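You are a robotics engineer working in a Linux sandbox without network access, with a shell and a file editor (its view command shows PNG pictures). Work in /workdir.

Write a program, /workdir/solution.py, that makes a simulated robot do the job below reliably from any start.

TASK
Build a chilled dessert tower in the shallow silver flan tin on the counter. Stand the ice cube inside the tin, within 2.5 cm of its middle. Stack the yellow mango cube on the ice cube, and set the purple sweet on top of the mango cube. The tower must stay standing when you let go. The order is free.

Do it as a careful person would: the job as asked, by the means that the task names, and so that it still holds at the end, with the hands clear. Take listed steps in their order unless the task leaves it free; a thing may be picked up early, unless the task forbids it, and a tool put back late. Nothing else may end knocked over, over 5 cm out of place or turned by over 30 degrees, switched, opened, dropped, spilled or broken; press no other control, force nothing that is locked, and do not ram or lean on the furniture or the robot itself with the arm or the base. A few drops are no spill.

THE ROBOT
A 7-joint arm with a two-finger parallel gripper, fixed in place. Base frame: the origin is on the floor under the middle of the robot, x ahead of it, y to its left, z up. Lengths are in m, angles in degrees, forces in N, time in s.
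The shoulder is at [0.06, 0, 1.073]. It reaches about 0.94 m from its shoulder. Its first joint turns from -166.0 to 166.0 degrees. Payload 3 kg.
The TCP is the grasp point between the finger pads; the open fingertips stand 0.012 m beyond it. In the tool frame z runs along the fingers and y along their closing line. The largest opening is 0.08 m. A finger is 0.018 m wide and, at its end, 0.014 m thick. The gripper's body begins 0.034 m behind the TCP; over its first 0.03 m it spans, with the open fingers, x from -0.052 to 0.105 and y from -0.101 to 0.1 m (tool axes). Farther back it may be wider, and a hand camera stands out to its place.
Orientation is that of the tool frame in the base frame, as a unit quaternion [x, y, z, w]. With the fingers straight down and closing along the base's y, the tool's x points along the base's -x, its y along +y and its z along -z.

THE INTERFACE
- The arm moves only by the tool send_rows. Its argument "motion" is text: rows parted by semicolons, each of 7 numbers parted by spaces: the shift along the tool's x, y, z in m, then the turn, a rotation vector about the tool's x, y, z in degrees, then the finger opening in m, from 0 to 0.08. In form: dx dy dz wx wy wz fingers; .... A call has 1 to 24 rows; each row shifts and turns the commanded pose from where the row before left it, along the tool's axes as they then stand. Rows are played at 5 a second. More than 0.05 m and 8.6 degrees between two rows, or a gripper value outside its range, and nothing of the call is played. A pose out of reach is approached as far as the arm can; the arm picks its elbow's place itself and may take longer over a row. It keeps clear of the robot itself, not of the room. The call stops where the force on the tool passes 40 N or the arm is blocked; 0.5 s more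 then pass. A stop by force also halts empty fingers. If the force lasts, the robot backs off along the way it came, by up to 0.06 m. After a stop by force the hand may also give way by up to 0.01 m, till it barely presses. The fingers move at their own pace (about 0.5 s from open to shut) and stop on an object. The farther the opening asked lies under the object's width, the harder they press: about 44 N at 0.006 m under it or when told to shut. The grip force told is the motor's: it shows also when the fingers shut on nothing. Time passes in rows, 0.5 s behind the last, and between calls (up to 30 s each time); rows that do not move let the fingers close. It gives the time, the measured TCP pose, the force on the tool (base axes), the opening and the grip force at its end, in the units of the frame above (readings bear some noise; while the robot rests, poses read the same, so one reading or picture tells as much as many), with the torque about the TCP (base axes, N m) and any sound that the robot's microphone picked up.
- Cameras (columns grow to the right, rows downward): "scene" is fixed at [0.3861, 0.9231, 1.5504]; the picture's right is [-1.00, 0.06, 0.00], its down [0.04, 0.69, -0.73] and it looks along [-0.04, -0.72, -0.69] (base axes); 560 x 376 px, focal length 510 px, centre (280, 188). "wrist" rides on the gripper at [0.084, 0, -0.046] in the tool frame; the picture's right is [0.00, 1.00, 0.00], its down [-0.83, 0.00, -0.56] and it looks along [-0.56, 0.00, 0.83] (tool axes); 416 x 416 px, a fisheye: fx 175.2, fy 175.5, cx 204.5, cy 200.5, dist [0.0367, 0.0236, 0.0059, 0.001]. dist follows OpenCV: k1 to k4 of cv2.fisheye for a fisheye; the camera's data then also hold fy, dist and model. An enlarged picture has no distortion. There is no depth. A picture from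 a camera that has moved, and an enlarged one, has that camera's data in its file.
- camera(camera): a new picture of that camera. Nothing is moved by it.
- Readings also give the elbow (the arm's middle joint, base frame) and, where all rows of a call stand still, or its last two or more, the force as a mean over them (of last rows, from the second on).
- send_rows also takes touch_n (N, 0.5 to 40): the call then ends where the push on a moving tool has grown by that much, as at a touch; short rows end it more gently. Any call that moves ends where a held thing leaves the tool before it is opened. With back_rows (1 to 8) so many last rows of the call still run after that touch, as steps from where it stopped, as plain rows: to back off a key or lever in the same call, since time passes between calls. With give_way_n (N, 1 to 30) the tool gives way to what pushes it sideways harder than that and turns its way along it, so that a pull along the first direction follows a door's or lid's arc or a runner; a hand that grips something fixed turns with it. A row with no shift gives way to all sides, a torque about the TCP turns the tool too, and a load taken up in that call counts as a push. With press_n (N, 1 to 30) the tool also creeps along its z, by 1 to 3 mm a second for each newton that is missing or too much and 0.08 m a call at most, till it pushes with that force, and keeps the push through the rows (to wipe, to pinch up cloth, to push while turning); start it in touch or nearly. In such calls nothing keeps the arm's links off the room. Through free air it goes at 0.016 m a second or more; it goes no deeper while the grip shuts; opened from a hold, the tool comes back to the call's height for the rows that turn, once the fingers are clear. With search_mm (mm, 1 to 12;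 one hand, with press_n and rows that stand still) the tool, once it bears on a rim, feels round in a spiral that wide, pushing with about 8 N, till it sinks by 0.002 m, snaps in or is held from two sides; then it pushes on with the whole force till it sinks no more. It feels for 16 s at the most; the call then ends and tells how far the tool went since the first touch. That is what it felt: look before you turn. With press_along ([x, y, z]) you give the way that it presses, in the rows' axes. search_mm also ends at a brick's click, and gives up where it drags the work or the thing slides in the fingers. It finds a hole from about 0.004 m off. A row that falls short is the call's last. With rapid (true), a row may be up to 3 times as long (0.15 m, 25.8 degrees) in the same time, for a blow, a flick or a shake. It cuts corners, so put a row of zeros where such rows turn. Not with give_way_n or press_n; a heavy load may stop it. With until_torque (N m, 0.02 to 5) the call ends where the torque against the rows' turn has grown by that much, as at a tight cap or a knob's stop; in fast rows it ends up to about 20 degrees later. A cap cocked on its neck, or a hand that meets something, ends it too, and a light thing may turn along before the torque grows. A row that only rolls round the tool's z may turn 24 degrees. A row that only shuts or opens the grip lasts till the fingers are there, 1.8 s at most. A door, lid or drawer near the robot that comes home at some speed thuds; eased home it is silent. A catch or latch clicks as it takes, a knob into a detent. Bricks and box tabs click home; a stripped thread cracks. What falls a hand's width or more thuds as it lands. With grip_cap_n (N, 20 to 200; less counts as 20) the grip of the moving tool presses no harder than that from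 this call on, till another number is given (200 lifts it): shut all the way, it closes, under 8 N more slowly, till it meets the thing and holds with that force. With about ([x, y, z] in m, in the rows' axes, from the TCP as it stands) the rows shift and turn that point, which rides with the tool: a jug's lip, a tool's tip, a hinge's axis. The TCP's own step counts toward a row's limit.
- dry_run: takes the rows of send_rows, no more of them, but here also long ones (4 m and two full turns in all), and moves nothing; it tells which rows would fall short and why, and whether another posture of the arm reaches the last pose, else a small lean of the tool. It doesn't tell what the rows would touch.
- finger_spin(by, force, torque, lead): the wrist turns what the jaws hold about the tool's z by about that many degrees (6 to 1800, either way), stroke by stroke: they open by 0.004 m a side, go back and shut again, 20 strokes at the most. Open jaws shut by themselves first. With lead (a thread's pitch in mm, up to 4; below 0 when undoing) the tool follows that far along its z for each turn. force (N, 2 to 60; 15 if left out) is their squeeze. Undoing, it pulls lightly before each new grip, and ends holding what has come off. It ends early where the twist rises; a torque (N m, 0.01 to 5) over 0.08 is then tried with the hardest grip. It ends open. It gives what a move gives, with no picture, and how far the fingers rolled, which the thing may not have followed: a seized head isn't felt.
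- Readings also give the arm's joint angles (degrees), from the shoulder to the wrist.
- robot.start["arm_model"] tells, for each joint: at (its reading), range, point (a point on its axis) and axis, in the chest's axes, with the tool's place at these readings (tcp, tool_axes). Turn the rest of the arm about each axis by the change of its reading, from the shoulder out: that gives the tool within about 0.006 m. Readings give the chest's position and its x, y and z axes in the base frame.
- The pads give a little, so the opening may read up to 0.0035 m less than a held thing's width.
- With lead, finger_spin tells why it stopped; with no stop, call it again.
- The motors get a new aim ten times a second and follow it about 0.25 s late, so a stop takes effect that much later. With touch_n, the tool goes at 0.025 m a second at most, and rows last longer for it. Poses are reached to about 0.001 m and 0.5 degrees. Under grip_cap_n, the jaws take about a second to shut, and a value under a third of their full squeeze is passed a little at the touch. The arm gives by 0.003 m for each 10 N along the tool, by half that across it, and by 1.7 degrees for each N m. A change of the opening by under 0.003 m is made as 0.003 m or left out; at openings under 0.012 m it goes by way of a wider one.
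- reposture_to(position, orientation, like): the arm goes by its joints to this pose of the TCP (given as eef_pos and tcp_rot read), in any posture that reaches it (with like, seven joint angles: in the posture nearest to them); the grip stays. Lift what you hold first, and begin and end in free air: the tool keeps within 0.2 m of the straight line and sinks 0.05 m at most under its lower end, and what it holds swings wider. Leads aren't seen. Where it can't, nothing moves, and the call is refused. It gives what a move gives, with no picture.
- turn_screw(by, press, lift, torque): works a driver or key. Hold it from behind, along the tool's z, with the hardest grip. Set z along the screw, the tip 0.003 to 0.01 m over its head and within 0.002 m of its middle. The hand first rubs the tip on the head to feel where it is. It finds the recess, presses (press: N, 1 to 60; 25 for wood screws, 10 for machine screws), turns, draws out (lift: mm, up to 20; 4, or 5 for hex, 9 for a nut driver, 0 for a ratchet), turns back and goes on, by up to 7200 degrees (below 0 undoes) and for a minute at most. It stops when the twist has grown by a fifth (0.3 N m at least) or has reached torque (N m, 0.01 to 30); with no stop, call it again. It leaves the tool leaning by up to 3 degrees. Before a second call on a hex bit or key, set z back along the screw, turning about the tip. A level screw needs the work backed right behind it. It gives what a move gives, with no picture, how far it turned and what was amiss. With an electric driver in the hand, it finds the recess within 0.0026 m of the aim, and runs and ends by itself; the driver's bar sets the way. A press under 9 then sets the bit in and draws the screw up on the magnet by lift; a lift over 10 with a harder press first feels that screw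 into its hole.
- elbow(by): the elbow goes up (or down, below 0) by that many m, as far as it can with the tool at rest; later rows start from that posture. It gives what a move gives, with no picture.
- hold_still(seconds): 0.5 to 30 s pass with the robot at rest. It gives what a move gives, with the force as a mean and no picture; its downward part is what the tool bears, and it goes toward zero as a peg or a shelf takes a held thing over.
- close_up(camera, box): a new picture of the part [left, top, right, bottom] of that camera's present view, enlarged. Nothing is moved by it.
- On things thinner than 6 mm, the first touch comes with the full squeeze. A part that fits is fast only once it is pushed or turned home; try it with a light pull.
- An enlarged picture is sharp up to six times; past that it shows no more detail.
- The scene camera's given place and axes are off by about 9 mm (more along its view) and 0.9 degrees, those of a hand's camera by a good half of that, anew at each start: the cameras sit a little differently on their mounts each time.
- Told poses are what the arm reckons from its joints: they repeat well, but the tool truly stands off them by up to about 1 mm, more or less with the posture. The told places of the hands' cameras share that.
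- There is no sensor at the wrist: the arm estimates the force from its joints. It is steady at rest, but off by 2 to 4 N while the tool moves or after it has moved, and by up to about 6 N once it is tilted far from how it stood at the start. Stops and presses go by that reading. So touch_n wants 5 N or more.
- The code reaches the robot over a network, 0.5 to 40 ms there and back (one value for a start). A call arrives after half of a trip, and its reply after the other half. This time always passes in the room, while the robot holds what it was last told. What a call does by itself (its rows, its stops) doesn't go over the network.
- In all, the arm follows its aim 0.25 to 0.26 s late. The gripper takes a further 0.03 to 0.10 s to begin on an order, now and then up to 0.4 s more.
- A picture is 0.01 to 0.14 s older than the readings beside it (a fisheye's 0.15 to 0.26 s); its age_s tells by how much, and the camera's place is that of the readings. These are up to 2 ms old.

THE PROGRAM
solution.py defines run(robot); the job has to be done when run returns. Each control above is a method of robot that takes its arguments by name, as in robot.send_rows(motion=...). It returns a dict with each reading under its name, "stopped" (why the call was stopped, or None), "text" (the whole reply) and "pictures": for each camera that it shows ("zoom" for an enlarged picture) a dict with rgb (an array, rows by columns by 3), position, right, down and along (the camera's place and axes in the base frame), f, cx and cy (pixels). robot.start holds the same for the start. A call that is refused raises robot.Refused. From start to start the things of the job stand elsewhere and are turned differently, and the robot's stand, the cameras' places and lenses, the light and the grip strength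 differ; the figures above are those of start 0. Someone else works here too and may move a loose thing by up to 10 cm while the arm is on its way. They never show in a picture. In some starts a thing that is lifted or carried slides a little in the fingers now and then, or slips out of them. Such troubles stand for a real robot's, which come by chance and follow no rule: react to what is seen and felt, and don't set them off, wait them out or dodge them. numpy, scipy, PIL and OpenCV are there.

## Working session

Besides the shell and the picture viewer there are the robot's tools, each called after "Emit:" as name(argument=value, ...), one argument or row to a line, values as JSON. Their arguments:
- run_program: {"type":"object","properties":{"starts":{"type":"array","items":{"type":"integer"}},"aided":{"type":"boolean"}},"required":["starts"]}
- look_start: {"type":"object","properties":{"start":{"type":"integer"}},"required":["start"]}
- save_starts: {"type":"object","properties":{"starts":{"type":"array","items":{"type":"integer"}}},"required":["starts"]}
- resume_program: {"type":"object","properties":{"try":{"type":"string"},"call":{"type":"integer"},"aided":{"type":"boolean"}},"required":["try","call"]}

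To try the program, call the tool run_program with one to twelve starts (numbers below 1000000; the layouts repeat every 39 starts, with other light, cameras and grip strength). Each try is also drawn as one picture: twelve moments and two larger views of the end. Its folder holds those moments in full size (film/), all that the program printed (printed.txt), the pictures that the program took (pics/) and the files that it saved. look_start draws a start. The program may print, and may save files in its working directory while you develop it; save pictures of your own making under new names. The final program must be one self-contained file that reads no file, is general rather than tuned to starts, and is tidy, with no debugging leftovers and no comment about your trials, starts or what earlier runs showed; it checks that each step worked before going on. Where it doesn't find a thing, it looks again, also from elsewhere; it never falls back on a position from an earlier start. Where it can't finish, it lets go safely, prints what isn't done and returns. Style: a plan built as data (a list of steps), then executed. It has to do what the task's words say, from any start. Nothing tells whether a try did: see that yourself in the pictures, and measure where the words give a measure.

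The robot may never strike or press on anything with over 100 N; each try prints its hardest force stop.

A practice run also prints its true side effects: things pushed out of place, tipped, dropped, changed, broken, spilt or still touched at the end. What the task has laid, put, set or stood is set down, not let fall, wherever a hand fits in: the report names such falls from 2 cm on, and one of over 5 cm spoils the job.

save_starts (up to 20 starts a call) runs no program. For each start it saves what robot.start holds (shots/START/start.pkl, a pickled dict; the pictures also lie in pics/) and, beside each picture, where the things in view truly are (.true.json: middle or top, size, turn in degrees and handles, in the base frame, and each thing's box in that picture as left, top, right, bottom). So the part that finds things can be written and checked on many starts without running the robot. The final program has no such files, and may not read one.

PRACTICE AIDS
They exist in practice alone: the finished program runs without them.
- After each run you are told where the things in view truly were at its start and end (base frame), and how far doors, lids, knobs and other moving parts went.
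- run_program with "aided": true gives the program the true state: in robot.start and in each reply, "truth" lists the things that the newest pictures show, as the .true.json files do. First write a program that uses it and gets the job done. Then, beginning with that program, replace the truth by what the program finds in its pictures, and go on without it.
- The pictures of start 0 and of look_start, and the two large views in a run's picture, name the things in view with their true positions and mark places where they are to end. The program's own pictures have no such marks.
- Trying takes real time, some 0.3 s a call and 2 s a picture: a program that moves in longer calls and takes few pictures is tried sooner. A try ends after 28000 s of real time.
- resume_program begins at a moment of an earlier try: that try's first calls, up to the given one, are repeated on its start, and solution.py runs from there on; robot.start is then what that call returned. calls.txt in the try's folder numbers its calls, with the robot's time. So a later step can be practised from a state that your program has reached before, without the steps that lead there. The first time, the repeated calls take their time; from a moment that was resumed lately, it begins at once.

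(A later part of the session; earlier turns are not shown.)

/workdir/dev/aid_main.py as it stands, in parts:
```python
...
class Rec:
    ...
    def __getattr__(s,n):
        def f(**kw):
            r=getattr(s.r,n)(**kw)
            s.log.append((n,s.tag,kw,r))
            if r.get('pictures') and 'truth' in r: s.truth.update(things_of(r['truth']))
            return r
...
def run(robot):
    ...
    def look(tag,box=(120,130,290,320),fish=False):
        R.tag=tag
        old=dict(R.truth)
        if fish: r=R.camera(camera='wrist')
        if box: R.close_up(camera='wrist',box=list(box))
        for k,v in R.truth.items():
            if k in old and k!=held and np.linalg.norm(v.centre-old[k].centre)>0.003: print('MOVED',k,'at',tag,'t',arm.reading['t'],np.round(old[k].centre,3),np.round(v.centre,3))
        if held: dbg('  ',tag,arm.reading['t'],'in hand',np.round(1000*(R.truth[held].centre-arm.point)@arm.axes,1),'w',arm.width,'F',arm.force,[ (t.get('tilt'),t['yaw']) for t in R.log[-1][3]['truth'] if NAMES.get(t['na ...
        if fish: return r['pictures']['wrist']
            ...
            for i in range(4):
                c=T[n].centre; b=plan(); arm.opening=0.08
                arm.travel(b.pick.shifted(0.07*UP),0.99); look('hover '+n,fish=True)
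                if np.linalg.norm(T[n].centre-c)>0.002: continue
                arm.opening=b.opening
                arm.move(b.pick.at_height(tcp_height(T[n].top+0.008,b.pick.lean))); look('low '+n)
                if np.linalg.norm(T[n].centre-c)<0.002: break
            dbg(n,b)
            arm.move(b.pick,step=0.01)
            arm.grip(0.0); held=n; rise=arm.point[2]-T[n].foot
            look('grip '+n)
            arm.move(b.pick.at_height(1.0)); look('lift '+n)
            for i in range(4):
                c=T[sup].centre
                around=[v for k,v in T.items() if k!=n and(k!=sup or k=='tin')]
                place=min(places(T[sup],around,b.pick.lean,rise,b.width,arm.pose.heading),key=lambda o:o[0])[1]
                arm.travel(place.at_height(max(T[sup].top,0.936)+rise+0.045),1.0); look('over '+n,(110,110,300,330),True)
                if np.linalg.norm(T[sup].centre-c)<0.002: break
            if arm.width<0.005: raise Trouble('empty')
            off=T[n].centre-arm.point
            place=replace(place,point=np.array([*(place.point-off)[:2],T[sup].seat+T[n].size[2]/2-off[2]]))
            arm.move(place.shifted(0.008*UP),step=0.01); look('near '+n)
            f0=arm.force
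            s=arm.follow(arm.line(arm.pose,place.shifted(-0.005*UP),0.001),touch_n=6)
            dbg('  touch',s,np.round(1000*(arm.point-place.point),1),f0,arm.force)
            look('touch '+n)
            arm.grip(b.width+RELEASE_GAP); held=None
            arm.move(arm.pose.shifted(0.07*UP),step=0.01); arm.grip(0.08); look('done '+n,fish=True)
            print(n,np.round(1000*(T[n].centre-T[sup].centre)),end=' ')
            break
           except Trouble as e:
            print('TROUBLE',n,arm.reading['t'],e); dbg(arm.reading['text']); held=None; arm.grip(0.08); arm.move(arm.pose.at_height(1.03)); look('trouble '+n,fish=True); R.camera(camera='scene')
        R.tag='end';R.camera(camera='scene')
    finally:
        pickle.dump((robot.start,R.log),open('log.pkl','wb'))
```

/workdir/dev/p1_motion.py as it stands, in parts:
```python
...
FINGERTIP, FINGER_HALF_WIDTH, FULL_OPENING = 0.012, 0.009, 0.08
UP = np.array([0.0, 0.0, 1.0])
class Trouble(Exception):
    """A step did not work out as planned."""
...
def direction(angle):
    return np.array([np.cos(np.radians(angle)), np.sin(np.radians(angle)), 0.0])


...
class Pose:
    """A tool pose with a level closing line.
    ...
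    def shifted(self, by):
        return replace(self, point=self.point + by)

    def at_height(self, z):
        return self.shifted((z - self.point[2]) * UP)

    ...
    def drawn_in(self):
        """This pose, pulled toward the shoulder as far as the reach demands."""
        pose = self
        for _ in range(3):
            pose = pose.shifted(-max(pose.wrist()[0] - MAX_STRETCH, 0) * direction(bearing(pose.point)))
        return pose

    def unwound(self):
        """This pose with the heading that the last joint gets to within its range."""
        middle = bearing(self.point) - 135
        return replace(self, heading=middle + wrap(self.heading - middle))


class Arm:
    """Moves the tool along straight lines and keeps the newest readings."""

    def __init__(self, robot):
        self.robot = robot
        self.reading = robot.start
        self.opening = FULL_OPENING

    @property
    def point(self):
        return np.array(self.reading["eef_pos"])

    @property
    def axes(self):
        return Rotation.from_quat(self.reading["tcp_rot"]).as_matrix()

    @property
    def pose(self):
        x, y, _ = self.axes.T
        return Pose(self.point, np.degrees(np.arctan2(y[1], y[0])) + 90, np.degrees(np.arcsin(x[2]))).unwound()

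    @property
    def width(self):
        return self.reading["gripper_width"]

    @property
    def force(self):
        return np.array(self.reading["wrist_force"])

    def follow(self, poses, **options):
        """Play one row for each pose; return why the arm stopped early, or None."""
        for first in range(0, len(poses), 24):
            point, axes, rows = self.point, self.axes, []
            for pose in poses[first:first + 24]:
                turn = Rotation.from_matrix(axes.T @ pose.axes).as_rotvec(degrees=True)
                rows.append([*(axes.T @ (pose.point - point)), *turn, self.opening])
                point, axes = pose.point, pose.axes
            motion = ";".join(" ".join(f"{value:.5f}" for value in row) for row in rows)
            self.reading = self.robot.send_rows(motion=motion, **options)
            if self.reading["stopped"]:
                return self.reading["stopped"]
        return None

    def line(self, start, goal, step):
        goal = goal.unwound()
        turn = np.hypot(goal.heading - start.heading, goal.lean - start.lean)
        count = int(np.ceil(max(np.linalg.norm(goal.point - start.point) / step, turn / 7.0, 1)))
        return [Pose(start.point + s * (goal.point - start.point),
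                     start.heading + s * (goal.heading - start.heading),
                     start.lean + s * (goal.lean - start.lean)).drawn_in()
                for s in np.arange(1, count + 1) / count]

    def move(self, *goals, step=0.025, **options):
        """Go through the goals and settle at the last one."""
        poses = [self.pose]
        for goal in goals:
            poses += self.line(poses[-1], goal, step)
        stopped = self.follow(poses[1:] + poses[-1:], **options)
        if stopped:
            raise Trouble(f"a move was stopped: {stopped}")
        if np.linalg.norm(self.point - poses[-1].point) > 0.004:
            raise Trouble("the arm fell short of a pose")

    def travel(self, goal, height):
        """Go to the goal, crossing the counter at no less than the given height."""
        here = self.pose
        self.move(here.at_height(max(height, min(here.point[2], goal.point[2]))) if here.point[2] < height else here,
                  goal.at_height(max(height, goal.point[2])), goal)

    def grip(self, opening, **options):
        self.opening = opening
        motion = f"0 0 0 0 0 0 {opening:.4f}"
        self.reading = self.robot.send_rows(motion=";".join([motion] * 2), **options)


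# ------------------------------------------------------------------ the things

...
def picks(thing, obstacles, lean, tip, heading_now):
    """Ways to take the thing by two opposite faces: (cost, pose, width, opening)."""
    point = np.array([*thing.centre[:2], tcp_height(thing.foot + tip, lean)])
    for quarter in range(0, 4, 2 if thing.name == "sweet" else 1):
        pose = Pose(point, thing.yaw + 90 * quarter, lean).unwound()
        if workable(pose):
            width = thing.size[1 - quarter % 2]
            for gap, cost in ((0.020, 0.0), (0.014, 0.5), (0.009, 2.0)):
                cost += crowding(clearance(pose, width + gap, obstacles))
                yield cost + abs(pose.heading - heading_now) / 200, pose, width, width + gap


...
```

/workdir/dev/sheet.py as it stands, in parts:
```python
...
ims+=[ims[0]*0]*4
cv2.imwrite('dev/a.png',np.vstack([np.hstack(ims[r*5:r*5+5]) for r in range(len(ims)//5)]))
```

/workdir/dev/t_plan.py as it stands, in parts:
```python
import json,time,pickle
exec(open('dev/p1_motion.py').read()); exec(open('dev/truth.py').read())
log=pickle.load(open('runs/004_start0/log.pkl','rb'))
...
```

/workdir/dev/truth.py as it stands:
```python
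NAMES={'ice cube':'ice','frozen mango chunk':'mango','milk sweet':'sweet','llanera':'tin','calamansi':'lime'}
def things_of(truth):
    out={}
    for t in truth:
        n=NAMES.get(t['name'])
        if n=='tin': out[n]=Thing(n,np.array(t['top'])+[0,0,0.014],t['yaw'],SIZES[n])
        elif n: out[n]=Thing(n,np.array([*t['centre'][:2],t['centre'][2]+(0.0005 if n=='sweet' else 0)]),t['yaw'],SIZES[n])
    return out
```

```bash
cd /workdir; cat > dev/calls.py <<'E'
import sys,pickle,numpy as np
st,log=pickle.load(open(sys.argv[1]+'/log.pkl','rb'))
t0,t1=float(sys.argv[2]),float(sys.argv[3])
for n,tag,kw,r in log:
    if n=='send_rows' and t0<=r['t']<=t1:
        rows=np.array([[float(v) for v in x.split()] for x in kw['motion'].split(';')])
        print(r['t'],tag,len(rows),np.round(rows[:,:6].sum(0),3),r['eef_pos'],r['joint angles'],r['wrist_force'],r['gripper_width'],r['stopped'],[l for l in r['text'].split('\n') if not l.startswith(('t:','eef','tcp','wrist','grip','finger','joint','elbow','chest','stopped'))])
E
python dev/calls.py runs/006_start10 33 50; echo; python dev/calls.py runs/006_start12 38 50; echo;  python dev/calls.py runs/006_start31 56 70; grep -h "in hand" runs/006*/dbg.txt | grep -E "grip|touch" | cut -c1-60 | paste - - | head -40
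```

```text
33.7 touch ice 8 [ 0.     0.    -0.07   0.179  0.     0.001] [0.4309, 0.2702, 0.9943] [14.3, -9.9, 21.7, 141.3, 4.6, 48.0, -109.3] [-0.4, -1.5, -0.7] 0.0365 None []
34.9 touch ice 2 [0. 0. 0. 0. 0. 0.] [0.4309, 0.2702, 0.9943] [14.3, -9.9, 21.7, 141.3, 4.6, 48.0, -109.3] [-0.5, -1.4, -0.6] 0.0799 None ['mean force: [-0.54, -1.4, -0.65]']
38.1 done ice 13 [ 2.0100e-01 -1.2800e-01  9.0000e-03  2.2600e-01 -1.8300e-01 -2.9066e+01] [0.6703, 0.3013, 0.9862] [11.1, 28.8, 18.1, 92.4, -9.6, 60.4, -138.8] [-0.5, -0.8, -0.8] 0.0799 None []
39.4 hover mango 3 [-0.    -0.001  0.046 -0.21   0.247 -0.289] [0.6698, 0.3019, 0.9396] [11.5, 31.8, 17.5, 95.0, -11.3, 54.7, -138.1] [0.0, -0.5, -0.9] 0.048 None []
40.7 low mango 4 [ 0.    -0.     0.024 -0.141 -0.334  0.053] [0.6701, 0.3019, 0.9207] [12.0, 33.5, 17.0, 94.9, -12.3, 53.5, -137.3] [-2.9, -1.7, 8.6] 0.0482 None []
42.7 low mango 2 [0. 0. 0. 0. 0. 0.] [0.6701, 0.3016, 0.9206] [12.0, 33.5, 17.0, 95.0, -12.5, 53.6, -137.1] [-0.9, -0.7, -1.2] 0.0799 None ['mean force: [-0.92, -0.79, -1.06]']
44.4 low mango 6 [ 0.     0.    -0.109  0.79  -0.     0.002] [0.6713, 0.3005, 1.0253] [9.8, 26.7, 19.6, 90.0, -8.8, 64.6, -139.7] [-0.3, -0.4, -1.2] 0.0799 None []

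40.3 done ice 24 [-6.30000e-02 -1.79000e-01 -1.90000e-02  4.81350e+01 -2.92700e+00
 -1.51607e+02] [0.6504, 0.4694, 0.9918] [40.3, 58.4, 4.1, 38.1, -15.5, 94.1, -48.4] [0.9, -1.4, 1.7] 0.0796 None []
44.6 done ice 19 [ 8.10000e-02 -2.50000e-02  2.60000e-02  3.05450e+01 -2.00900e+00
 -1.13561e+02] [0.774, 0.4148, 0.9868] [17.6, 54.4, 23.7, 54.6, -22.3, 60.9, -170.5] [1.2, 0.6, 1.1] 0.0796 None []
45.8 hover mango 3 [-0.011  0.001  0.044  0.228  0.29  -0.032] [0.7733, 0.4138, 0.9415] [16.8, 55.8, 23.2, 59.0, -23.2, 54.7, -169.5] [1.2, 0.5, 0.6] 0.0445 None []
47.2 low mango 4 [-0.005  0.     0.023 -0.099 -0.265 -0.072] [0.7745, 0.4138, 0.9221] [17.3, 57.7, 22.7, 58.2, -23.6, 53.9, -169.3] [-1.8, 0.8, 7.0] 0.0445 None []
48.7 low mango 2 [0. 0. 0. 0. 0. 0.] [0.7744, 0.4136, 0.9221] [17.3, 57.6, 22.6, 58.3, -23.7, 53.9, -169.1] [1.4, 1.3, 0.6] 0.08 None ['mean force: [1.13, 1.48, 1.06]']

56.9 touch mango 2 [0. 0. 0. 0. 0. 0.] [0.3703, 0.4489, 1.0175] [20.0, -4.4, 35.7, 137.8, 0.5, 26.9, -173.7] [1.4, 0.9, -1.1] 0.0799 None ['mean force: [1.34, 0.8, -1.09]']
61.7 done mango 21 [ 2.5800e-01  7.2000e-02  7.5000e-02 -2.0211e+01 -1.8994e+01  1.2216e+02] [0.6787, 0.307, 0.9818] [13.4, 30.8, 15.9, 89.4, -8.9, 61.4, -73.3] [-0.9, 0.3, 0.5] 0.0799 None []
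62.9 hover sweet 3 [-0.001 -0.001  0.049  0.391  0.133 -0.207] [0.6788, 0.3084, 0.9336] [13.9, 34.0, 15.2, 91.8, -10.4, 55.5, -72.3] [1.5, 0.3, -0.1] 0.04 None []
64.0 low sweet 3 [ 0.    -0.     0.02  -0.07  -0.091 -0.207] [0.6796, 0.3082, 0.9203] [13.9, 34.8, 15.1, 92.8, -10.9, 53.0, -72.4] [-3.7, -2.4, 13.3] 0.0392 None []
65.7 low sweet 2 [0. 0. 0. 0. 0. 0.] [0.6794, 0.3081, 0.9202] [13.9, 34.6, 15.1, 93.1, -11.0, 52.8, -72.3] [1.4, -0.5, 0.2] 0.0799 None ['mean force: [1.3, -0.65, 0.63]']
67.4 low sweet 6 [ 0.    -0.    -0.11  -0.964 -0.    -0.002] [0.6814, 0.308, 1.0235] [13.1, 29.6, 16.7, 85.0, -8.5, 67.5, -74.1] [1.7, -0.3, -0.3] 0.0799 None []
   grip ice 19.0 in hand [-1.1 -0.3  9.8] w 0.029 F [-1.   0	   touch ice 29.2 in hand [-1.5 -0.2 14.5] w 0.029 F [-0.2 -
   grip mango 39.7 in hand [-0.1 -0.5  6.2] w 0.0221 F [-0.2	   touch mango 48.5 in hand [-0.3  0.4  8.4] w 0.0221 F [-0.
   grip sweet 60.4 in hand [-1.3 -0.3  6.8] w 0.0191 F [0.1 	   touch sweet 70.0 in hand [-1.7 -0.   7.5] w 0.0191 F [ 0.
   grip ice 19.6 in hand [0.  0.4 8.2] w 0.0295 F [-0.1 -0.3	   touch ice 30.7 in hand [-0.8  0.7  7.6] w 0.0295 F [-0.8 
   grip ice 20.1 in hand [-3.8 -0.1  9.9] w 0.0293 F [ 0.2 -	   touch ice 29.8 in hand [-3.   0.   9.6] w 0.0293 F [-0.4 
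   grip mango 55.9 in hand [-2.5 -0.2 10.4] w 0.0222 F [ 0.4	   touch mango 65.9 in hand [-2.3  0.1 10.4] w 0.0222 F [ 2.
   grip sweet 79.0 in hand [-2.2  0.3  8.1] w 0.0191 F [1.3 	   touch sweet 90.4 in hand [-2.   0.8  9. ] w 0.0191 F [1.5
   grip ice 18.6 in hand [0.1 0.3 8. ] w 0.0294 F [-1.  -0.5	   touch ice 29.5 in hand [0.1 0.1 8. ] w 0.0294 F [ 0.3 -0.
   grip mango 42.7 in hand [ 0.  -0.   6.7] w 0.0225 F [-0.7	   touch mango 54.8 in hand [0.7 0.3 6.3] w 0.0225 F [-0.3 -
   grip sweet 67.4 in hand [-0.3  0.3  6.6] w 0.0193 F [-1.2	   touch sweet 78.3 in hand [0.7 0.6 7. ] w 0.0193 F [ 0.2 -
   grip ice 19.4 in hand [-0.3  0.1  7.6] w 0.0294 F [-0.5  	   touch ice 29.0 in hand [-1.6 -0.3  7.9] w 0.0294 F [-0.6 
   grip mango 41.9 in hand [-2.1  0.3  7.2] w 0.0224 F [ 0.2	   touch mango 51.2 in hand [-2.1 -0.1  7.2] w 0.0224 F [-0.
   grip sweet 66.5 in hand [-1.2 -0.4  7.7] w 0.0192 F [-1. 	   touch sweet 74.7 in hand [-1.2 -0.1  8.6] w 0.0192 F [0.4
   grip ice 18.0 in hand [-1.7 -0.1  9. ] w 0.0294 F [-0.5  	   touch ice 29.0 in hand [-1.7  0.3 11.2] w 0.0294 F [ 0.4 
   grip mango 41.2 in hand [-4.9 -0.3 11.1] w 0.0226 F [-0.2	   touch mango 50.5 in hand [-4.7 -0.2 10.7] w 0.0226 F [-0.
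   grip sweet 62.3 in hand [-1.3 -0.2  7.8] w 0.0192 F [-0.4	   touch sweet 72.4 in hand [-1.7 -0.3 10.4] w 0.0192 F [0.1
   grip ice 18.2 in hand [-0.5  0.4  8. ] w 0.0291 F [ 0.5 -	   touch ice 27.8 in hand [-0.2  0.4  8.1] w 0.0291 F [-1.2 
   grip mango 38.8 in hand [-0.  -0.2  7.2] w 0.0221 F [-0.4	   touch mango 48.1 in hand [ 0.  -0.4  6.8] w 0.0221 F [-0.
   grip sweet 61.9 in hand [-0.2  0.7  6.6] w 0.019 F [-0.6 	   touch sweet 70.6 in hand [ 0.3 -0.   6.8] w 0.019 F [0.2 
   grip ice 17.2 in hand [-0.2  0.6  8.4] w 0.0292 F [ 0.3 -	   touch ice 27.5 in hand [ 0.4 -0.1  8.3] w 0.0292 F [-0.4 
   grip mango 41.2 in hand [-2.7 -0.1  7.4] w 0.022 F [-0.2 	   touch mango 52.5 in hand [-2.6 -0.3  7.1] w 0.022 F [1.2 
   grip ice 17.7 in hand [-1.1  0.4  9.5] w 0.0293 F [-0.6  	   touch ice 27.2 in hand [-0.6  0.4  9.6] w 0.0291 F [-1.6 
   grip mango 37.7 in hand [-0.4  0.3  6.3] w 0.0221 F [ 0.1	   touch mango 46.8 in hand [-0.9  0.3  6.6] w 0.0221 F [ 0.
   grip sweet 64.8 in hand [-0.3 -0.1  6.4] w 0.019 F [-0.5 	   touch sweet 73.5 in hand [-0.7  0.3  6.9] w 0.019 F [-0.3
   grip ice 19.3 in hand [-0.3  0.2  8.6] w 0.0293 F [ 1.  -	   touch ice 30.2 in hand [0.1 0.2 9.1] w 0.0293 F [ 1.5 -0.
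   grip mango 42.2 in hand [-0.9 -0.7  7.1] w 0.0259 F [1.6 	   touch mango 52.8 in hand [-0.5 -0.7  6.7] w 0.0259 F [0.7
   grip sweet 64.3 in hand [-1.7 -0.7  7.2] w 0.0191 F [0.5 	   touch sweet 74.3 in hand [-1.9 -0.5  7.9] w 0.0191 F [-0.
   grip ice 16.8 in hand [-0.2  0.   8. ] w 0.0291 F [-0.2  	   touch ice 26.3 in hand [ 0.2 -0.2  8.1] w 0.0291 F [-0.1 
   grip mango 38.8 in hand [ 0.8 -0.2  6.2] w 0.0258 F [0.2 	   touch mango 49.0 in hand [0.6 0.5 5.9] w 0.0258 F [-0.1 -
   grip sweet 61.1 in hand [-0.   0.2  6.4] w 0.0189 F [ 0.5	   touch sweet 71.5 in hand [0.4 0.1 6.8] w 0.0189 F [-0.7  
   grip ice 19.6 in hand [-2.7 -0.6  9.9] w 0.0294 F [ 0.6 -	   touch ice 31.0 in hand [-2.7  0.9  9.7] w 0.0294 F [-0.4 
   grip mango 42.0 in hand [-3.6 -0.1  8.1] w 0.0224 F [-0.6	   touch mango 51.7 in hand [-3.  -0.2  7.9] w 0.0224 F [0.2
   grip sweet 66.4 in hand [-3.2 -0.4  8.8] w 0.0192 F [ 0.2	   touch sweet 79.2 in hand [-3.4  0.   9.6] w 0.0192 F [-0.
```

```bash
cd /workdir; cat > dev/pick.py <<'E'
import sys,pickle,cv2,numpy as np,re,glob
# usage: pick.py kind regex runs...
kind,pat=sys.argv[1:3]; ims=[]
for d in sys.argv[3:]:
  st,log=pickle.load(open(d+'/log.pkl','rb'))
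  for n,tag,kw,r in log:
    for c,p in r.get('pictures',{}).items():
        if c==kind and re.search(pat,tag):
            i=p['rgb'][:,:,::-1]; k=320/max(i.shape); i=cv2.resize(i,None,fx=k,fy=k,interpolation=cv2.INTER_AREA)
            o=np.zeros((320,320,3),np.uint8); o[:i.shape[0],:i.shape[1]]=i
            cv2.putText(o,d.split('start')[-1]+' '+tag,(3,15),0,.5,(0,255,0),1); ims.append(o)
ims=ims[:25]+[ims[0]*0]*4
cv2.imwrite('dev/a.png',np.vstack([np.hstack(ims[r*5:r*5+5]) for r in range(len(ims)//5)]))
E
python dev/pick.py zoom "(hover|low) sweet|survey sweet" runs/006_start31 runs/006_start2; cp dev/a.png dev/b.png; python dev/pick.py zoom "(hover|low) mango" runs/006_start10 runs/006_start12;  python -c "
import cv2,numpy as np
cv2.imwrite('dev/a.png',np.vstack([cv2.imread('dev/b.png'),cv2.imread('dev/a.png')]))"
```

```text
(no output)
```

View /workdir/dev/a.png

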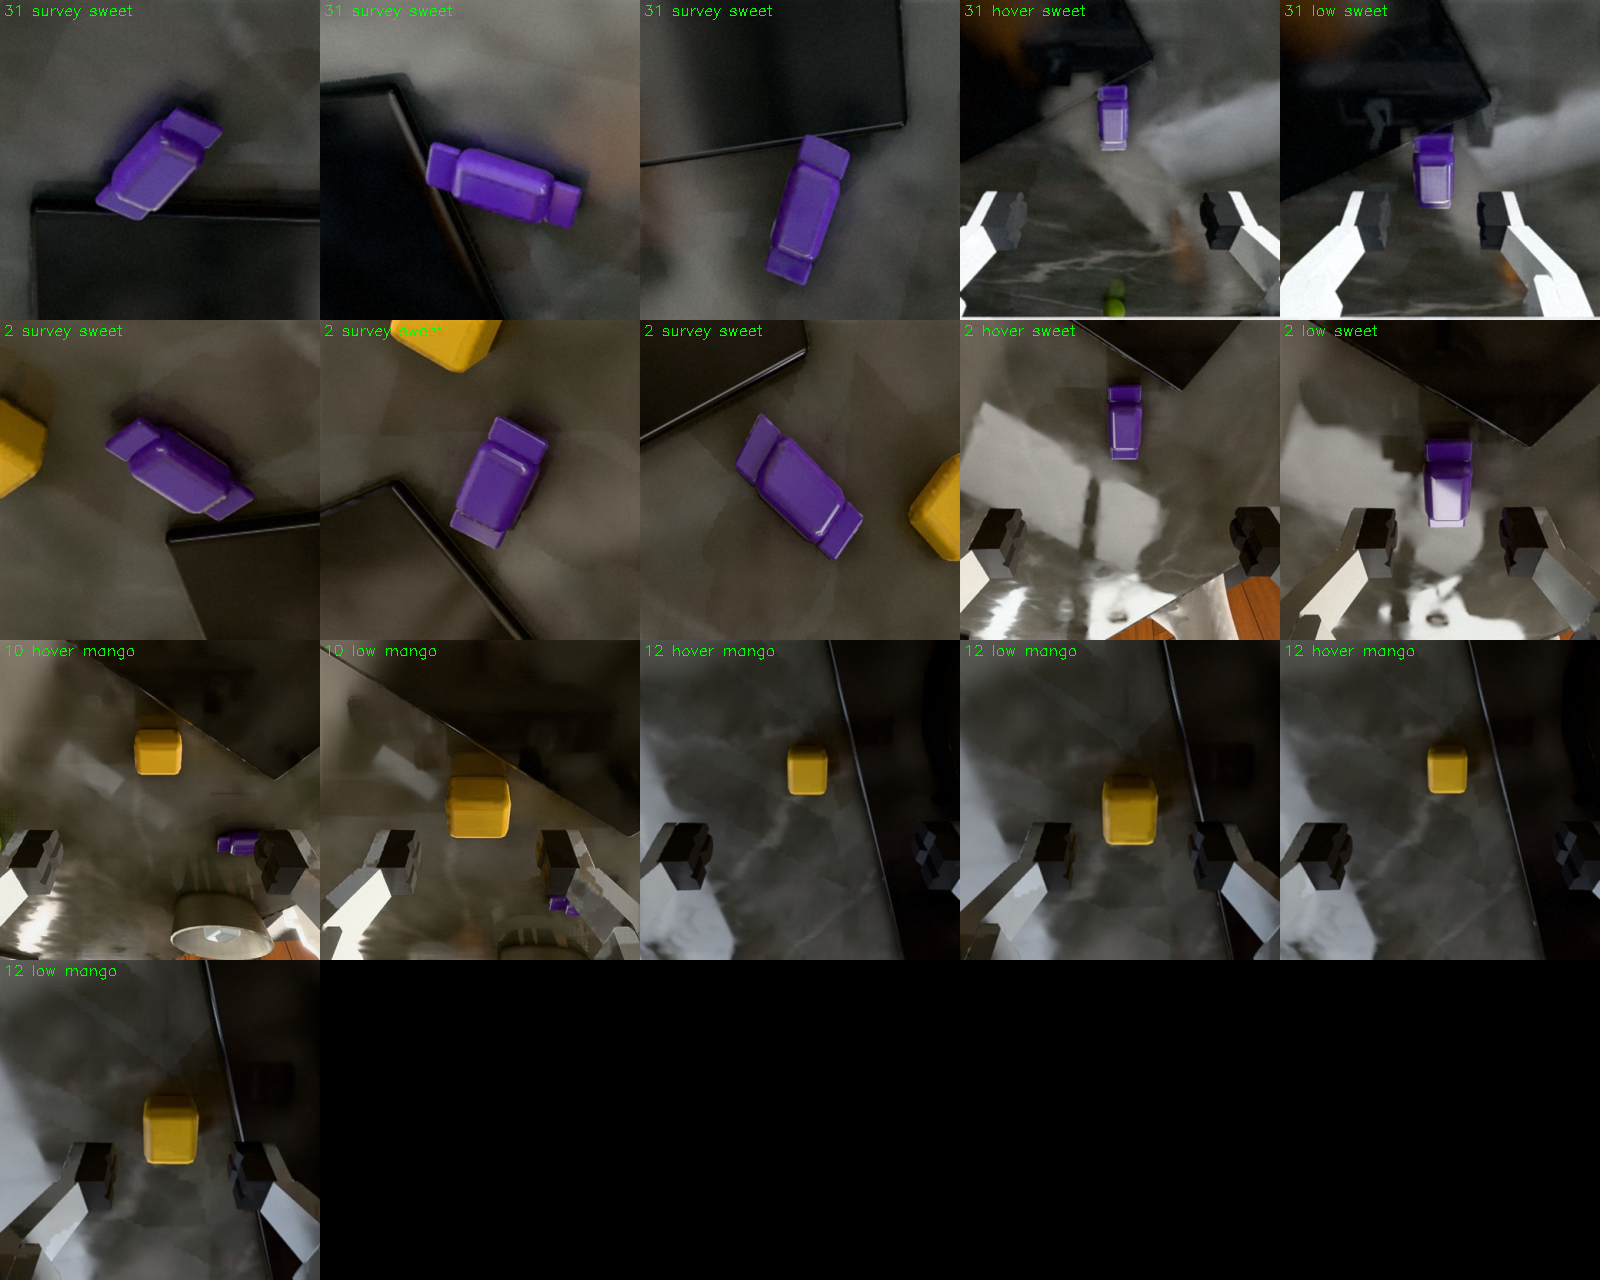

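```bash
cd /workdir; python - <<'E'
s=open('dev/p1_motion.py').read()
a=s.index('class Arm:'); b=s.index('# ------------------------------------------------------------------ the things')
s=s[:a]+'''class Arm:
    """Moves the tool along straight lines and keeps the newest readings."""

    def __init__(self, robot):
        self.robot = robot
        self.reading = robot.start
        self.aim = self.point, self.axes
        self.opening = FULL_OPENING

    @property
    def point(self):
        return np.array(self.reading["eef_pos"])

    @property
    def axes(self):
        return Rotation.from_quat(self.reading["tcp_rot"]).as_matrix()

    @property
    def pose(self):
        """The commanded pose."""
        point, (x, y, _) = self.aim[0], self.aim[1].T
        return Pose(point, np.degrees(np.arctan2(y[1], y[0])) + 90, np.degrees(np.arcsin(x[2]))).unwound()

    @property
    def width(self):
        return self.reading["gripper_width"]

    @property
    def force(self):
        return np.array(self.reading["wrist_force"])

    def follow(self, poses, **options):
        """Play one row for each pose; return why the arm stopped early, or None."""
        for first in range(0, len(poses), 24):
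            (point, axes), rows = self.aim, []
            for pose in poses[first:first + 24]:
                turn = Rotation.from_matrix(axes.T @ pose.axes).as_rotvec(degrees=True)
                rows.append([*(axes.T @ (pose.point - point)), *turn, self.opening])
                point, axes = pose.point, pose.axes
            motion = ";".join(" ".join(f"{value:.5f}" for value in row) for row in rows)
            self.reading = self.robot.send_rows(motion=motion, **options)
            stopped = self.reading["stopped"] or ("out of reach" in self.reading["text"] and "out of reach")
            self.aim = (self.point, self.axes) if stopped else (point, axes)
            if stopped:
                return stopped
        return None

    def line(self, start, goal, step):
        goal = goal.unwound()
        turn = np.hypot(goal.heading - start.heading, goal.lean - start.lean)
        count = int(np.ceil(max(np.linalg.norm(goal.point - start.point) / step, turn / 7.0, 0.1)))
        return [Pose(start.point + s * (goal.point - start.point),
                     start.heading + s * (goal.heading - start.heading),
                     start.lean + s * (goal.lean - start.lean)).drawn_in()
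                for s in np.arange(1, count + 1) / count]

    def move(self, *goals, step=0.025):
        """Go through the goals and settle at the last one."""
        poses = [self.pose]
        for goal in goals:
            poses += self.line(poses[-1], goal, step)
        stopped = self.follow(poses[1:] + poses[-1:])
        if stopped:
            raise Trouble(f"a move was stopped: {stopped}")
        if np.linalg.norm(self.point - poses[-1].point) > 0.004:
            raise Trouble("the arm fell short of a pose")

    def feel(self, goal, step):
        """Go slowly toward the goal; tell whether something was touched on the way."""
        stopped = self.follow(self.line(self.pose, goal, step), touch_n=6)
        return bool(stopped) or self.point[2] > goal.point[2] + 0.002

    def travel(self, goal, height):
        """Go to the goal, crossing the counter at no less than the given height."""
        here = self.pose
        self.move(here.at_height(max(height, here.point[2])), goal.at_height(max(height, goal.point[2])), goal)

    def grip(self, opening):
        self.opening = opening
        self.reading = self.robot.send_rows(motion=";".join([f"0 0 0 0 0 0 {opening:.4f}"] * 2))


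'''+s[b:]
s=s.replace("((0.020, 0.0), (0.014, 0.5), (0.009, 2.0))","((0.012, 0.0), (0.007, 1.5))")
open('dev/p1_motion.py','w').write(s)
s=open('dev/aid_main.py').read()
s=s.replace("            arm.move(b.pick,step=0.01)\n","""            for sh,gap in ((0,b.opening-b.width),(0,.005),(.005,.005),(-.005,.005)):
                pk=b.pick.shifted(sh*direction(b.pick.heading))
                if gap==.005:
                    arm.move(arm.pose.shifted(.003*UP)); arm.grip(b.width+gap); arm.move(pk.at_height(arm.pose.point[2]))
                if not arm.feel(pk,0.003): break
                print('BLOCKED',n,sh,gap,arm.point[2],arm.force)
""")
s=s.replace("arm.move(b.pick.at_height(1.0))","arm.move(arm.pose.at_height(1.0))")
s=s.replace("s=arm.follow(arm.line(arm.pose,place.shifted(-0.005*UP),0.001),touch_n=6)","s=arm.feel(place.shifted(-0.005*UP),0.001)")
s=s.replace("        R.tag='end';","        print('maxerr',max(errs))\n        R.tag='end';")
s=s.replace("        R.tag=tag\n        old","        errs.append(round(1000*np.linalg.norm(arm.point-arm.aim[0]),1))\n        R.tag=tag\n        old").replace("    F=open(","    errs=[]\n    F=open(")
open('dev/aid_main.py','w').write(s)
E
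cat dev/p1_motion.py dev/truth.py dev/aid_main.py > solution.py
```

```text
(no output)
```

Emit:
run_program(
  starts=[70,49,46,48,50,53,54,55,56,57,58,60],
  aided=true,
)

```text
start 70: the program ran to its end; ended at 81 s after 87 calls; force stops 0; side effects: none; picture: runs/007_start70/film.png
truly, at the start (base frame, m): ice cube middle [0.487, 0.411, 0.913], turned 20.0 degrees; llanera top [0.369, 0.447, 0.904], turned -41.0 degrees; frozen mango chunk middle [0.788, 0.447, 0.91], turned -171.0 degrees; milk sweet middle [0.679, 0.308, 0.906], turned 105.0 degrees; flan mould middle [0.369, 0.447, 0.918], turned -41.0 degrees
truly, at the end (base frame, m): ice cube middle [0.366, 0.449, 0.917], turned -41.0 degrees; llanera top [0.369, 0.447, 0.904], turned -41.0 degrees; frozen mango chunk middle [0.366, 0.449, 0.94], turned -131.0 degrees; milk sweet middle [0.366, 0.449, 0.956], turned 139.0 degrees; flan mould middle [0.369, 0.447, 0.918], turned -41.0 degrees; calamansi middle [0.6, 0.617, 0.913], turned -135.0 degrees
truly, parts that move: far hob left knob turns from 0 (shut) to 160 (open) degrees: 0 at the start, 0 to 0 on the way, 0 at the end
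MOVED ice at done ice t 32.5 [0.369 0.447 0.917] [0.366 0.449 0.917]
ice [-3.  2. -1.] mango [ 0.  0. 23.] sweet [ 0.  0. 16.] maxerr 1.8

start 49: the program ran to its end; ended at 82 s after 91 calls; force stops 0; side effects: none; picture: runs/007_start49/film.png
truly, at the start (base frame, m): ice cube middle [0.404, 0.6, 0.913], turned 176.0 degrees; llanera top [0.429, 0.271, 0.904], turned 52.0 degrees; frozen mango chunk middle [0.67, 0.302, 0.91], turned -99.0 degrees; milk sweet middle [0.561, 0.242, 0.906], turned 85.0 degrees; flan mould middle [0.429, 0.271, 0.918], turned 52.0 degrees
truly, at the end (base frame, m): ice cube middle [0.429, 0.272, 0.917], turned -128.0 degrees; llanera top [0.429, 0.271, 0.904], turned 52.0 degrees; frozen mango chunk middle [0.43, 0.272, 0.94], turned -128.0 degrees; milk sweet middle [0.429, 0.272, 0.956], turned 53.0 degrees; flan mould middle [0.429, 0.271, 0.918], turned 52.0 degrees; calamansi middle [0.602, 0.461, 0.913], turned -135.0 degrees
truly, parts that move: middle hob right knob turns from 0 (shut) to 160 (open) degrees: 0 at the start, 0 to 0 on the way, 0 at the end
ice [ 0.  0. -1.] BLOCKED mango 0 0.012 0.9204 [-0.8  0.3  0.6]
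mango [ 0.  0. 23.] sweet [-1.  0. 16.] maxerr 1.7

start 46: the program ran to its end; ended at 78 s after 86 calls; force stops 0; side effects: none; picture: runs/007_start46/film.png
truly, at the start (base frame, m): ice cube middle [0.462, 0.646, 0.913], turned 9.0 degrees; llanera top [0.462, 0.499, 0.904], turned -6.0 degrees; frozen mango chunk middle [0.554, 0.195, 0.91], turned -47.0 degrees; milk sweet middle [0.291, 0.398, 0.906], turned 74.0 degrees
truly, at the end (base frame, m): ice cube middle [0.458, 0.5, 0.917], turned -6.0 degrees; llanera top [0.462, 0.499, 0.904], turned -6.0 degrees; frozen mango chunk middle [0.458, 0.5, 0.94], turned -6.0 degrees; milk sweet middle [0.458, 0.5, 0.956], turned 84.0 degrees; flan mould middle [0.462, 0.499, 0.918], turned -6.0 degrees; calamansi middle [0.604, 0.541, 0.913], turned -135.0 degrees
truly, parts that move: middle hob right knob turns from 0 (shut) to 160 (open) degrees: 0 at the start, 0 to 0 on the way, 0 at the end; far hob left knob turns from 0 (shut) to 160 (open) degrees: 0 at the start, 0 to 0 on the way, 0 at the end
MOVED ice at done ice t 33.5 [0.462 0.499 0.917] [0.458 0.5   0.917]
ice [-4.  1. -1.] mango [-1.  0. 23.] sweet [ 0.  0. 16.] maxerr 1.6

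start 48: the program ran to its end; ended at 78 s after 87 calls; force stops 0; side effects: none; picture: runs/007_start48/film.png
truly, at the start (base frame, m): ice cube middle [0.386, 0.368, 0.913], turned -28.0 degrees; llanera top [0.518, 0.376, 0.904], turned 128.0 degrees; frozen mango chunk middle [0.651, 0.364, 0.91], turned 152.0 degrees; milk sweet middle [0.365, 0.491, 0.906], turned -149.0 degrees; flan mould middle [0.518, 0.376, 0.918], turned 128.0 degrees; calamansi middle [0.6, 0.546, 0.913], turned -135.0 degrees
truly, at the end (base frame, m): ice cube middle [0.518, 0.377, 0.917], turned 38.0 degrees; llanera top [0.518, 0.376, 0.904], turned 128.0 degrees; frozen mango chunk middle [0.518, 0.377, 0.94], turned -142.0 degrees; milk sweet middle [0.518, 0.378, 0.956], turned -142.0 degrees; flan mould middle [0.518, 0.376, 0.918], turned 128.0 degrees; calamansi middle [0.6, 0.546, 0.913], turned -135.0 degrees
truly, parts that move: middle hob right knob turns from 0 (shut) to 160 (open) degrees: 0 at the start, 0 to 0 on the way, 0 at the end
ice [ 0.  1. -1.] mango [ 0.  0. 23.] sweet [ 0.  1. 16.] maxerr 1.6

start 50: the program ran to its end; ended at 76 s after 87 calls; force stops 0; side effects: none; picture: runs/007_start50/film.png
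truly, at the start (base frame, m): ice cube middle [0.218, 0.659, 0.913], turned -24.0 degrees; llanera top [0.019, 0.657, 0.904], turned 0.0 degrees; frozen mango chunk middle [0.119, 0.656, 0.91], turned 38.0 degrees; milk sweet middle [0.06, 0.519, 0.906], turned -65.0 degrees
truly, at the end (base frame, m): ice cube middle [0.019, 0.658, 0.917], turned -91.0 degrees; llanera top [0.019, 0.657, 0.904], turned 0.0 degrees; frozen mango chunk middle [0.019, 0.657, 0.94], turned 89.0 degrees; milk sweet middle [0.019, 0.657, 0.956], turned -91.0 degrees; flan mould middle [0.019, 0.657, 0.918], turned 0.0 degrees; calamansi middle [0.168, 0.81, 0.913], turned -90.0 degrees; middle hob right knob middle [-0.402, 0.67, 0.917], turned to 0.0 degrees (shut 0.0, open 160.0)
truly, parts that move: middle hob right knob turns from 0 (shut) to 160 (open) degrees: 0 at the start, 0 to 0 on the way, 0 at the end
ice [ 0.  0. -1.] mango [ 0.  0. 23.] sweet [ 0.  0. 16.] maxerr 1.3

start 53: the program ran to its end; ended at 77 s after 87 calls; force stops 0; side effects: none; picture: runs/007_start53/film.png
truly, at the start (base frame, m): ice cube middle [0.459, 0.616, 0.913], turned 19.0 degrees; llanera top [0.478, 0.365, 0.904], turned 90.0 degrees; frozen mango chunk middle [0.693, 0.516, 0.91], turned -6.0 degrees; milk sweet middle [0.651, 0.369, 0.906], turned -23.0 degrees; flan mould middle [0.478, 0.365, 0.918], turned 90.0 degrees; calamansi middle [0.622, 0.48, 0.913], turned -135.0 degrees
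truly, at the end (base frame, m): ice cube middle [0.478, 0.365, 0.917], turned 90.0 degrees; llanera top [0.478, 0.365, 0.904], turned 90.0 degrees; frozen mango chunk middle [0.479, 0.365, 0.94], turned 0.0 degrees; milk sweet middle [0.479, 0.366, 0.956], turned 0.0 degrees; flan mould middle [0.478, 0.365, 0.918], turned 90.0 degrees; calamansi middle [0.622, 0.48, 0.913], turned -135.0 degrees
truly, parts that move: middle hob right knob turns from 0 (shut) to 160 (open) degrees: 0 at the start, 0 to 0 on the way, 0 at the end; far hob left knob turns from 0 (shut) to 160 (open) degrees: 0 at the start, 0 to 0 on the way, 0 at the end
ice [ 0.  0. -1.] mango [ 1.  0. 23.] sweet [ 0.  1. 16.] maxerr 1.6

start 54: the program ran to its end; ended at 79 s after 87 calls; force stops 0; side effects: none; picture: runs/007_start54/film.png
truly, at the start (base frame, m): ice cube middle [0.124, 0.514, 0.913], turned 73.0 degrees; llanera top [0.022, 0.62, 0.904], turned 64.0 degrees; frozen mango chunk middle [0.208, 0.829, 0.91], turned -7.0 degrees; milk sweet middle [0.279, 0.595, 0.906], turned -36.0 degrees; flan mould middle [0.022, 0.62, 0.918], turned 64.0 degrees; middle hob right knob middle [-0.452, 0.62, 0.917], turned to 0.0 degrees (shut 0.0, open 160.0); calamansi middle [0.098, 0.76, 0.913], turned -90.0 degrees
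truly, at the end (base frame, m): ice cube middle [0.022, 0.619, 0.917], turned 65.0 degrees; llanera top [0.022, 0.62, 0.904], turned 64.0 degrees; frozen mango chunk middle [0.022, 0.618, 0.94], turned -115.0 degrees; milk sweet middle [0.022, 0.617, 0.956], turned -25.0 degrees; flan mould middle [0.022, 0.62, 0.918], turned 64.0 degrees; calamansi middle [0.098, 0.76, 0.913], turned -90.0 degrees
truly, parts that move: middle hob right knob turns from 0 (shut) to 160 (open) degrees: 0 at the start, 0 to 0 on the way, 0 at the end
ice [ 0. -1. -1.] mango [ 0. -1. 23.] sweet [ 0. -1. 16.] maxerr 4.8

start 55: the program ran to its end; ended at 77 s after 87 calls; force stops 0; side effects: none; picture: runs/007_start55/film.png
truly, at the start (base frame, m): ice cube middle [0.487, 0.612, 0.913], turned -53.0 degrees; llanera top [0.475, 0.385, 0.904], turned -99.0 degrees; frozen mango chunk middle [0.609, 0.317, 0.91], turned -15.0 degrees; milk sweet middle [0.57, 0.214, 0.906], turned 70.0 degrees; flan mould middle [0.475, 0.385, 0.918], turned -99.0 degrees; calamansi middle [0.721, 0.495, 0.913], turned -135.0 degrees
truly, at the end (base frame, m): ice cube middle [0.476, 0.386, 0.917], turned -9.0 degrees; llanera top [0.475, 0.385, 0.904], turned -99.0 degrees; frozen mango chunk middle [0.476, 0.385, 0.94], turned -9.0 degrees; milk sweet middle [0.476, 0.384, 0.956], turned 81.0 degrees; flan mould middle [0.475, 0.385, 0.918], turned -99.0 degrees; calamansi middle [0.721, 0.495, 0.913], turned -135.0 degrees
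truly, parts that move: middle hob right knob turns from 0 (shut) to 160 (open) degrees: 0 at the start, 0 to 0 on the way, 0 at the end
ice [ 0.  0. -1.] mango [ 0. -2. 23.] sweet [ 0. -1. 16.] maxerr 1.1

start 56: the program ran to its end; ended at 80 s after 87 calls; force stops 0; side effects: none; picture: runs/007_start56/film.png
truly, at the start (base frame, m): ice cube middle [0.108, 0.449, 0.913], turned 167.0 degrees; llanera top [-0.005, 0.564, 0.904], turned 130.0 degrees; frozen mango chunk middle [0.439, 0.712, 0.91], turned 149.0 degrees; milk sweet middle [0.274, 0.529, 0.906], turned 30.0 degrees; calamansi middle [0.368, 0.651, 0.913], turned -135.0 degrees; flan mould middle [-0.005, 0.564, 0.918], turned 130.0 degrees
truly, at the end (base frame, m): ice cube middle [-0.005, 0.565, 0.917], turned -140.0 degrees; llanera top [-0.005, 0.564, 0.904], turned 131.0 degrees; frozen mango chunk middle [-0.005, 0.564, 0.94], turned 131.0 degrees; milk sweet middle [-0.005, 0.564, 0.956], turned 41.0 degrees; flan mould middle [-0.005, 0.564, 0.918], turned 131.0 degrees; calamansi middle [0.368, 0.651, 0.913], turned -135.0 degrees; middle hob right knob middle [-0.199, 0.935, 0.917], turned to 0.0 degrees (shut 0.0, open 160.0)
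truly, parts that move: middle hob right knob turns from 0 (shut) to 160 (open) degrees: 0 at the start, 0 to 0 on the way, 0 at the end
ice [ 0.  0. -1.] mango [ 0. -1. 23.] sweet [ 0.  0. 16.] maxerr 1.9

start 57: the program ran to its end; ended at 82 s after 91 calls; force stops 0; side effects: none; picture: runs/007_start57/film.png
truly, at the start (base frame, m): ice cube middle [0.33, 0.468, 0.913], turned -84.0 degrees; llanera top [0.506, 0.547, 0.904], turned -10.0 degrees; frozen mango chunk middle [0.518, 0.322, 0.91], turned 89.0 degrees; milk sweet middle [0.469, 0.196, 0.906], turned 14.0 degrees; flan mould middle [0.506, 0.547, 0.918], turned -10.0 degrees; calamansi middle [0.617, 0.404, 0.913], turned -135.0 degrees
truly, at the end (base frame, m): ice cube middle [0.506, 0.547, 0.917], turned -100.0 degrees; llanera top [0.506, 0.547, 0.904], turned -10.0 degrees; frozen mango chunk middle [0.506, 0.547, 0.94], turned 80.0 degrees; milk sweet middle [0.507, 0.547, 0.956], turned -10.0 degrees; flan mould middle [0.506, 0.547, 0.918], turned -10.0 degrees; calamansi middle [0.617, 0.404, 0.913], turned -135.0 degrees
truly, parts that move: middle hob right knob turns from 0 (shut) to 160 (open) degrees: 0 at the start, 0 to 0 on the way, 0 at the end
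ice [ 0.  0. -1.] mango [ 0.  0. 23.] BLOCKED sweet 0 0.012 0.9122 [-0.4  0.2 -0.7]
sweet [ 1.  0. 16.] maxerr 2.0

start 58: the program ran to its end; ended at 91 s after 99 calls; force stops 0; side effects: none; picture: runs/007_start58/film.png
truly, at the start (base frame, m): ice cube middle [0.391, 0.527, 0.913], turned -156.0 degrees; llanera top [0.522, 0.385, 0.904], turned 44.0 degrees; frozen mango chunk middle [0.552, 0.176, 0.91], turned -102.0 degrees; milk sweet middle [0.494, 0.257, 0.906], turned 34.0 degrees; flan mould middle [0.522, 0.385, 0.918], turned 44.0 degrees
truly, at the end (base frame, m): ice cube middle [0.522, 0.385, 0.917], turned -136.0 degrees; frozen mango chunk middle [0.523, 0.385, 0.94], turned -136.0 degrees; milk sweet middle [0.523, 0.383, 0.956], turned 44.0 degrees; flan mould middle [0.522, 0.385, 0.918], turned 44.0 degrees; calamansi middle [0.704, 0.492, 0.913], turned -135.0 degrees
truly, parts that move: middle hob right knob turns from 0 (shut) to 160 (open) degrees: 0 at the start, 0 to 0 on the way, 0 at the end; far hob left knob turns from 0 (shut) to 160 (open) degrees: 0 at the start, 0 to 0 on the way, 0 at the end
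ice [ 0.  0. -1.] mango [ 1.  0. 23.] BLOCKED sweet 0 0.012 0.9166 [2.3 0.8 0.4]
BLOCKED sweet 0 0.005 0.9167 [ 1.2  1.6 -0.6]
BLOCKED sweet 0.005 0.005 0.9162 [ 0.5 -0.4 -0.4]
BLOCKED sweet -0.005 0.005 0.9161 [ 0.2 -0.3  0.3]
sweet [ 0. -2. 16.] maxerr 5.2

start 60: the program ran to its end; ended at 76 s after 87 calls; force stops 0; side effects: none; picture: runs/007_start60/film.png
truly, at the start (base frame, m): ice cube middle [0.12, 0.635, 0.913], turned 23.0 degrees; llanera top [0.122, 0.783, 0.904], turned 88.0 degrees; frozen mango chunk middle [0.223, 0.541, 0.91], turned 169.0 degrees; milk sweet middle [0.224, 0.651, 0.906], turned 18.0 degrees
truly, at the end (base frame, m): ice cube middle [0.122, 0.784, 0.917], turned -2.0 degrees; llanera top [0.122, 0.783, 0.904], turned 88.0 degrees; frozen mango chunk middle [0.121, 0.785, 0.94], turned 178.0 degrees; milk sweet middle [0.122, 0.784, 0.956], turned -2.0 degrees; flan mould middle [0.122, 0.783, 0.918], turned 88.0 degrees; calamansi middle [0.15, 0.687, 0.913], turned -90.0 degrees
ice [ 0.  1. -1.] mango [-1.  1. 23.] sweet [ 1. -1. 16.] maxerr 1.9
```

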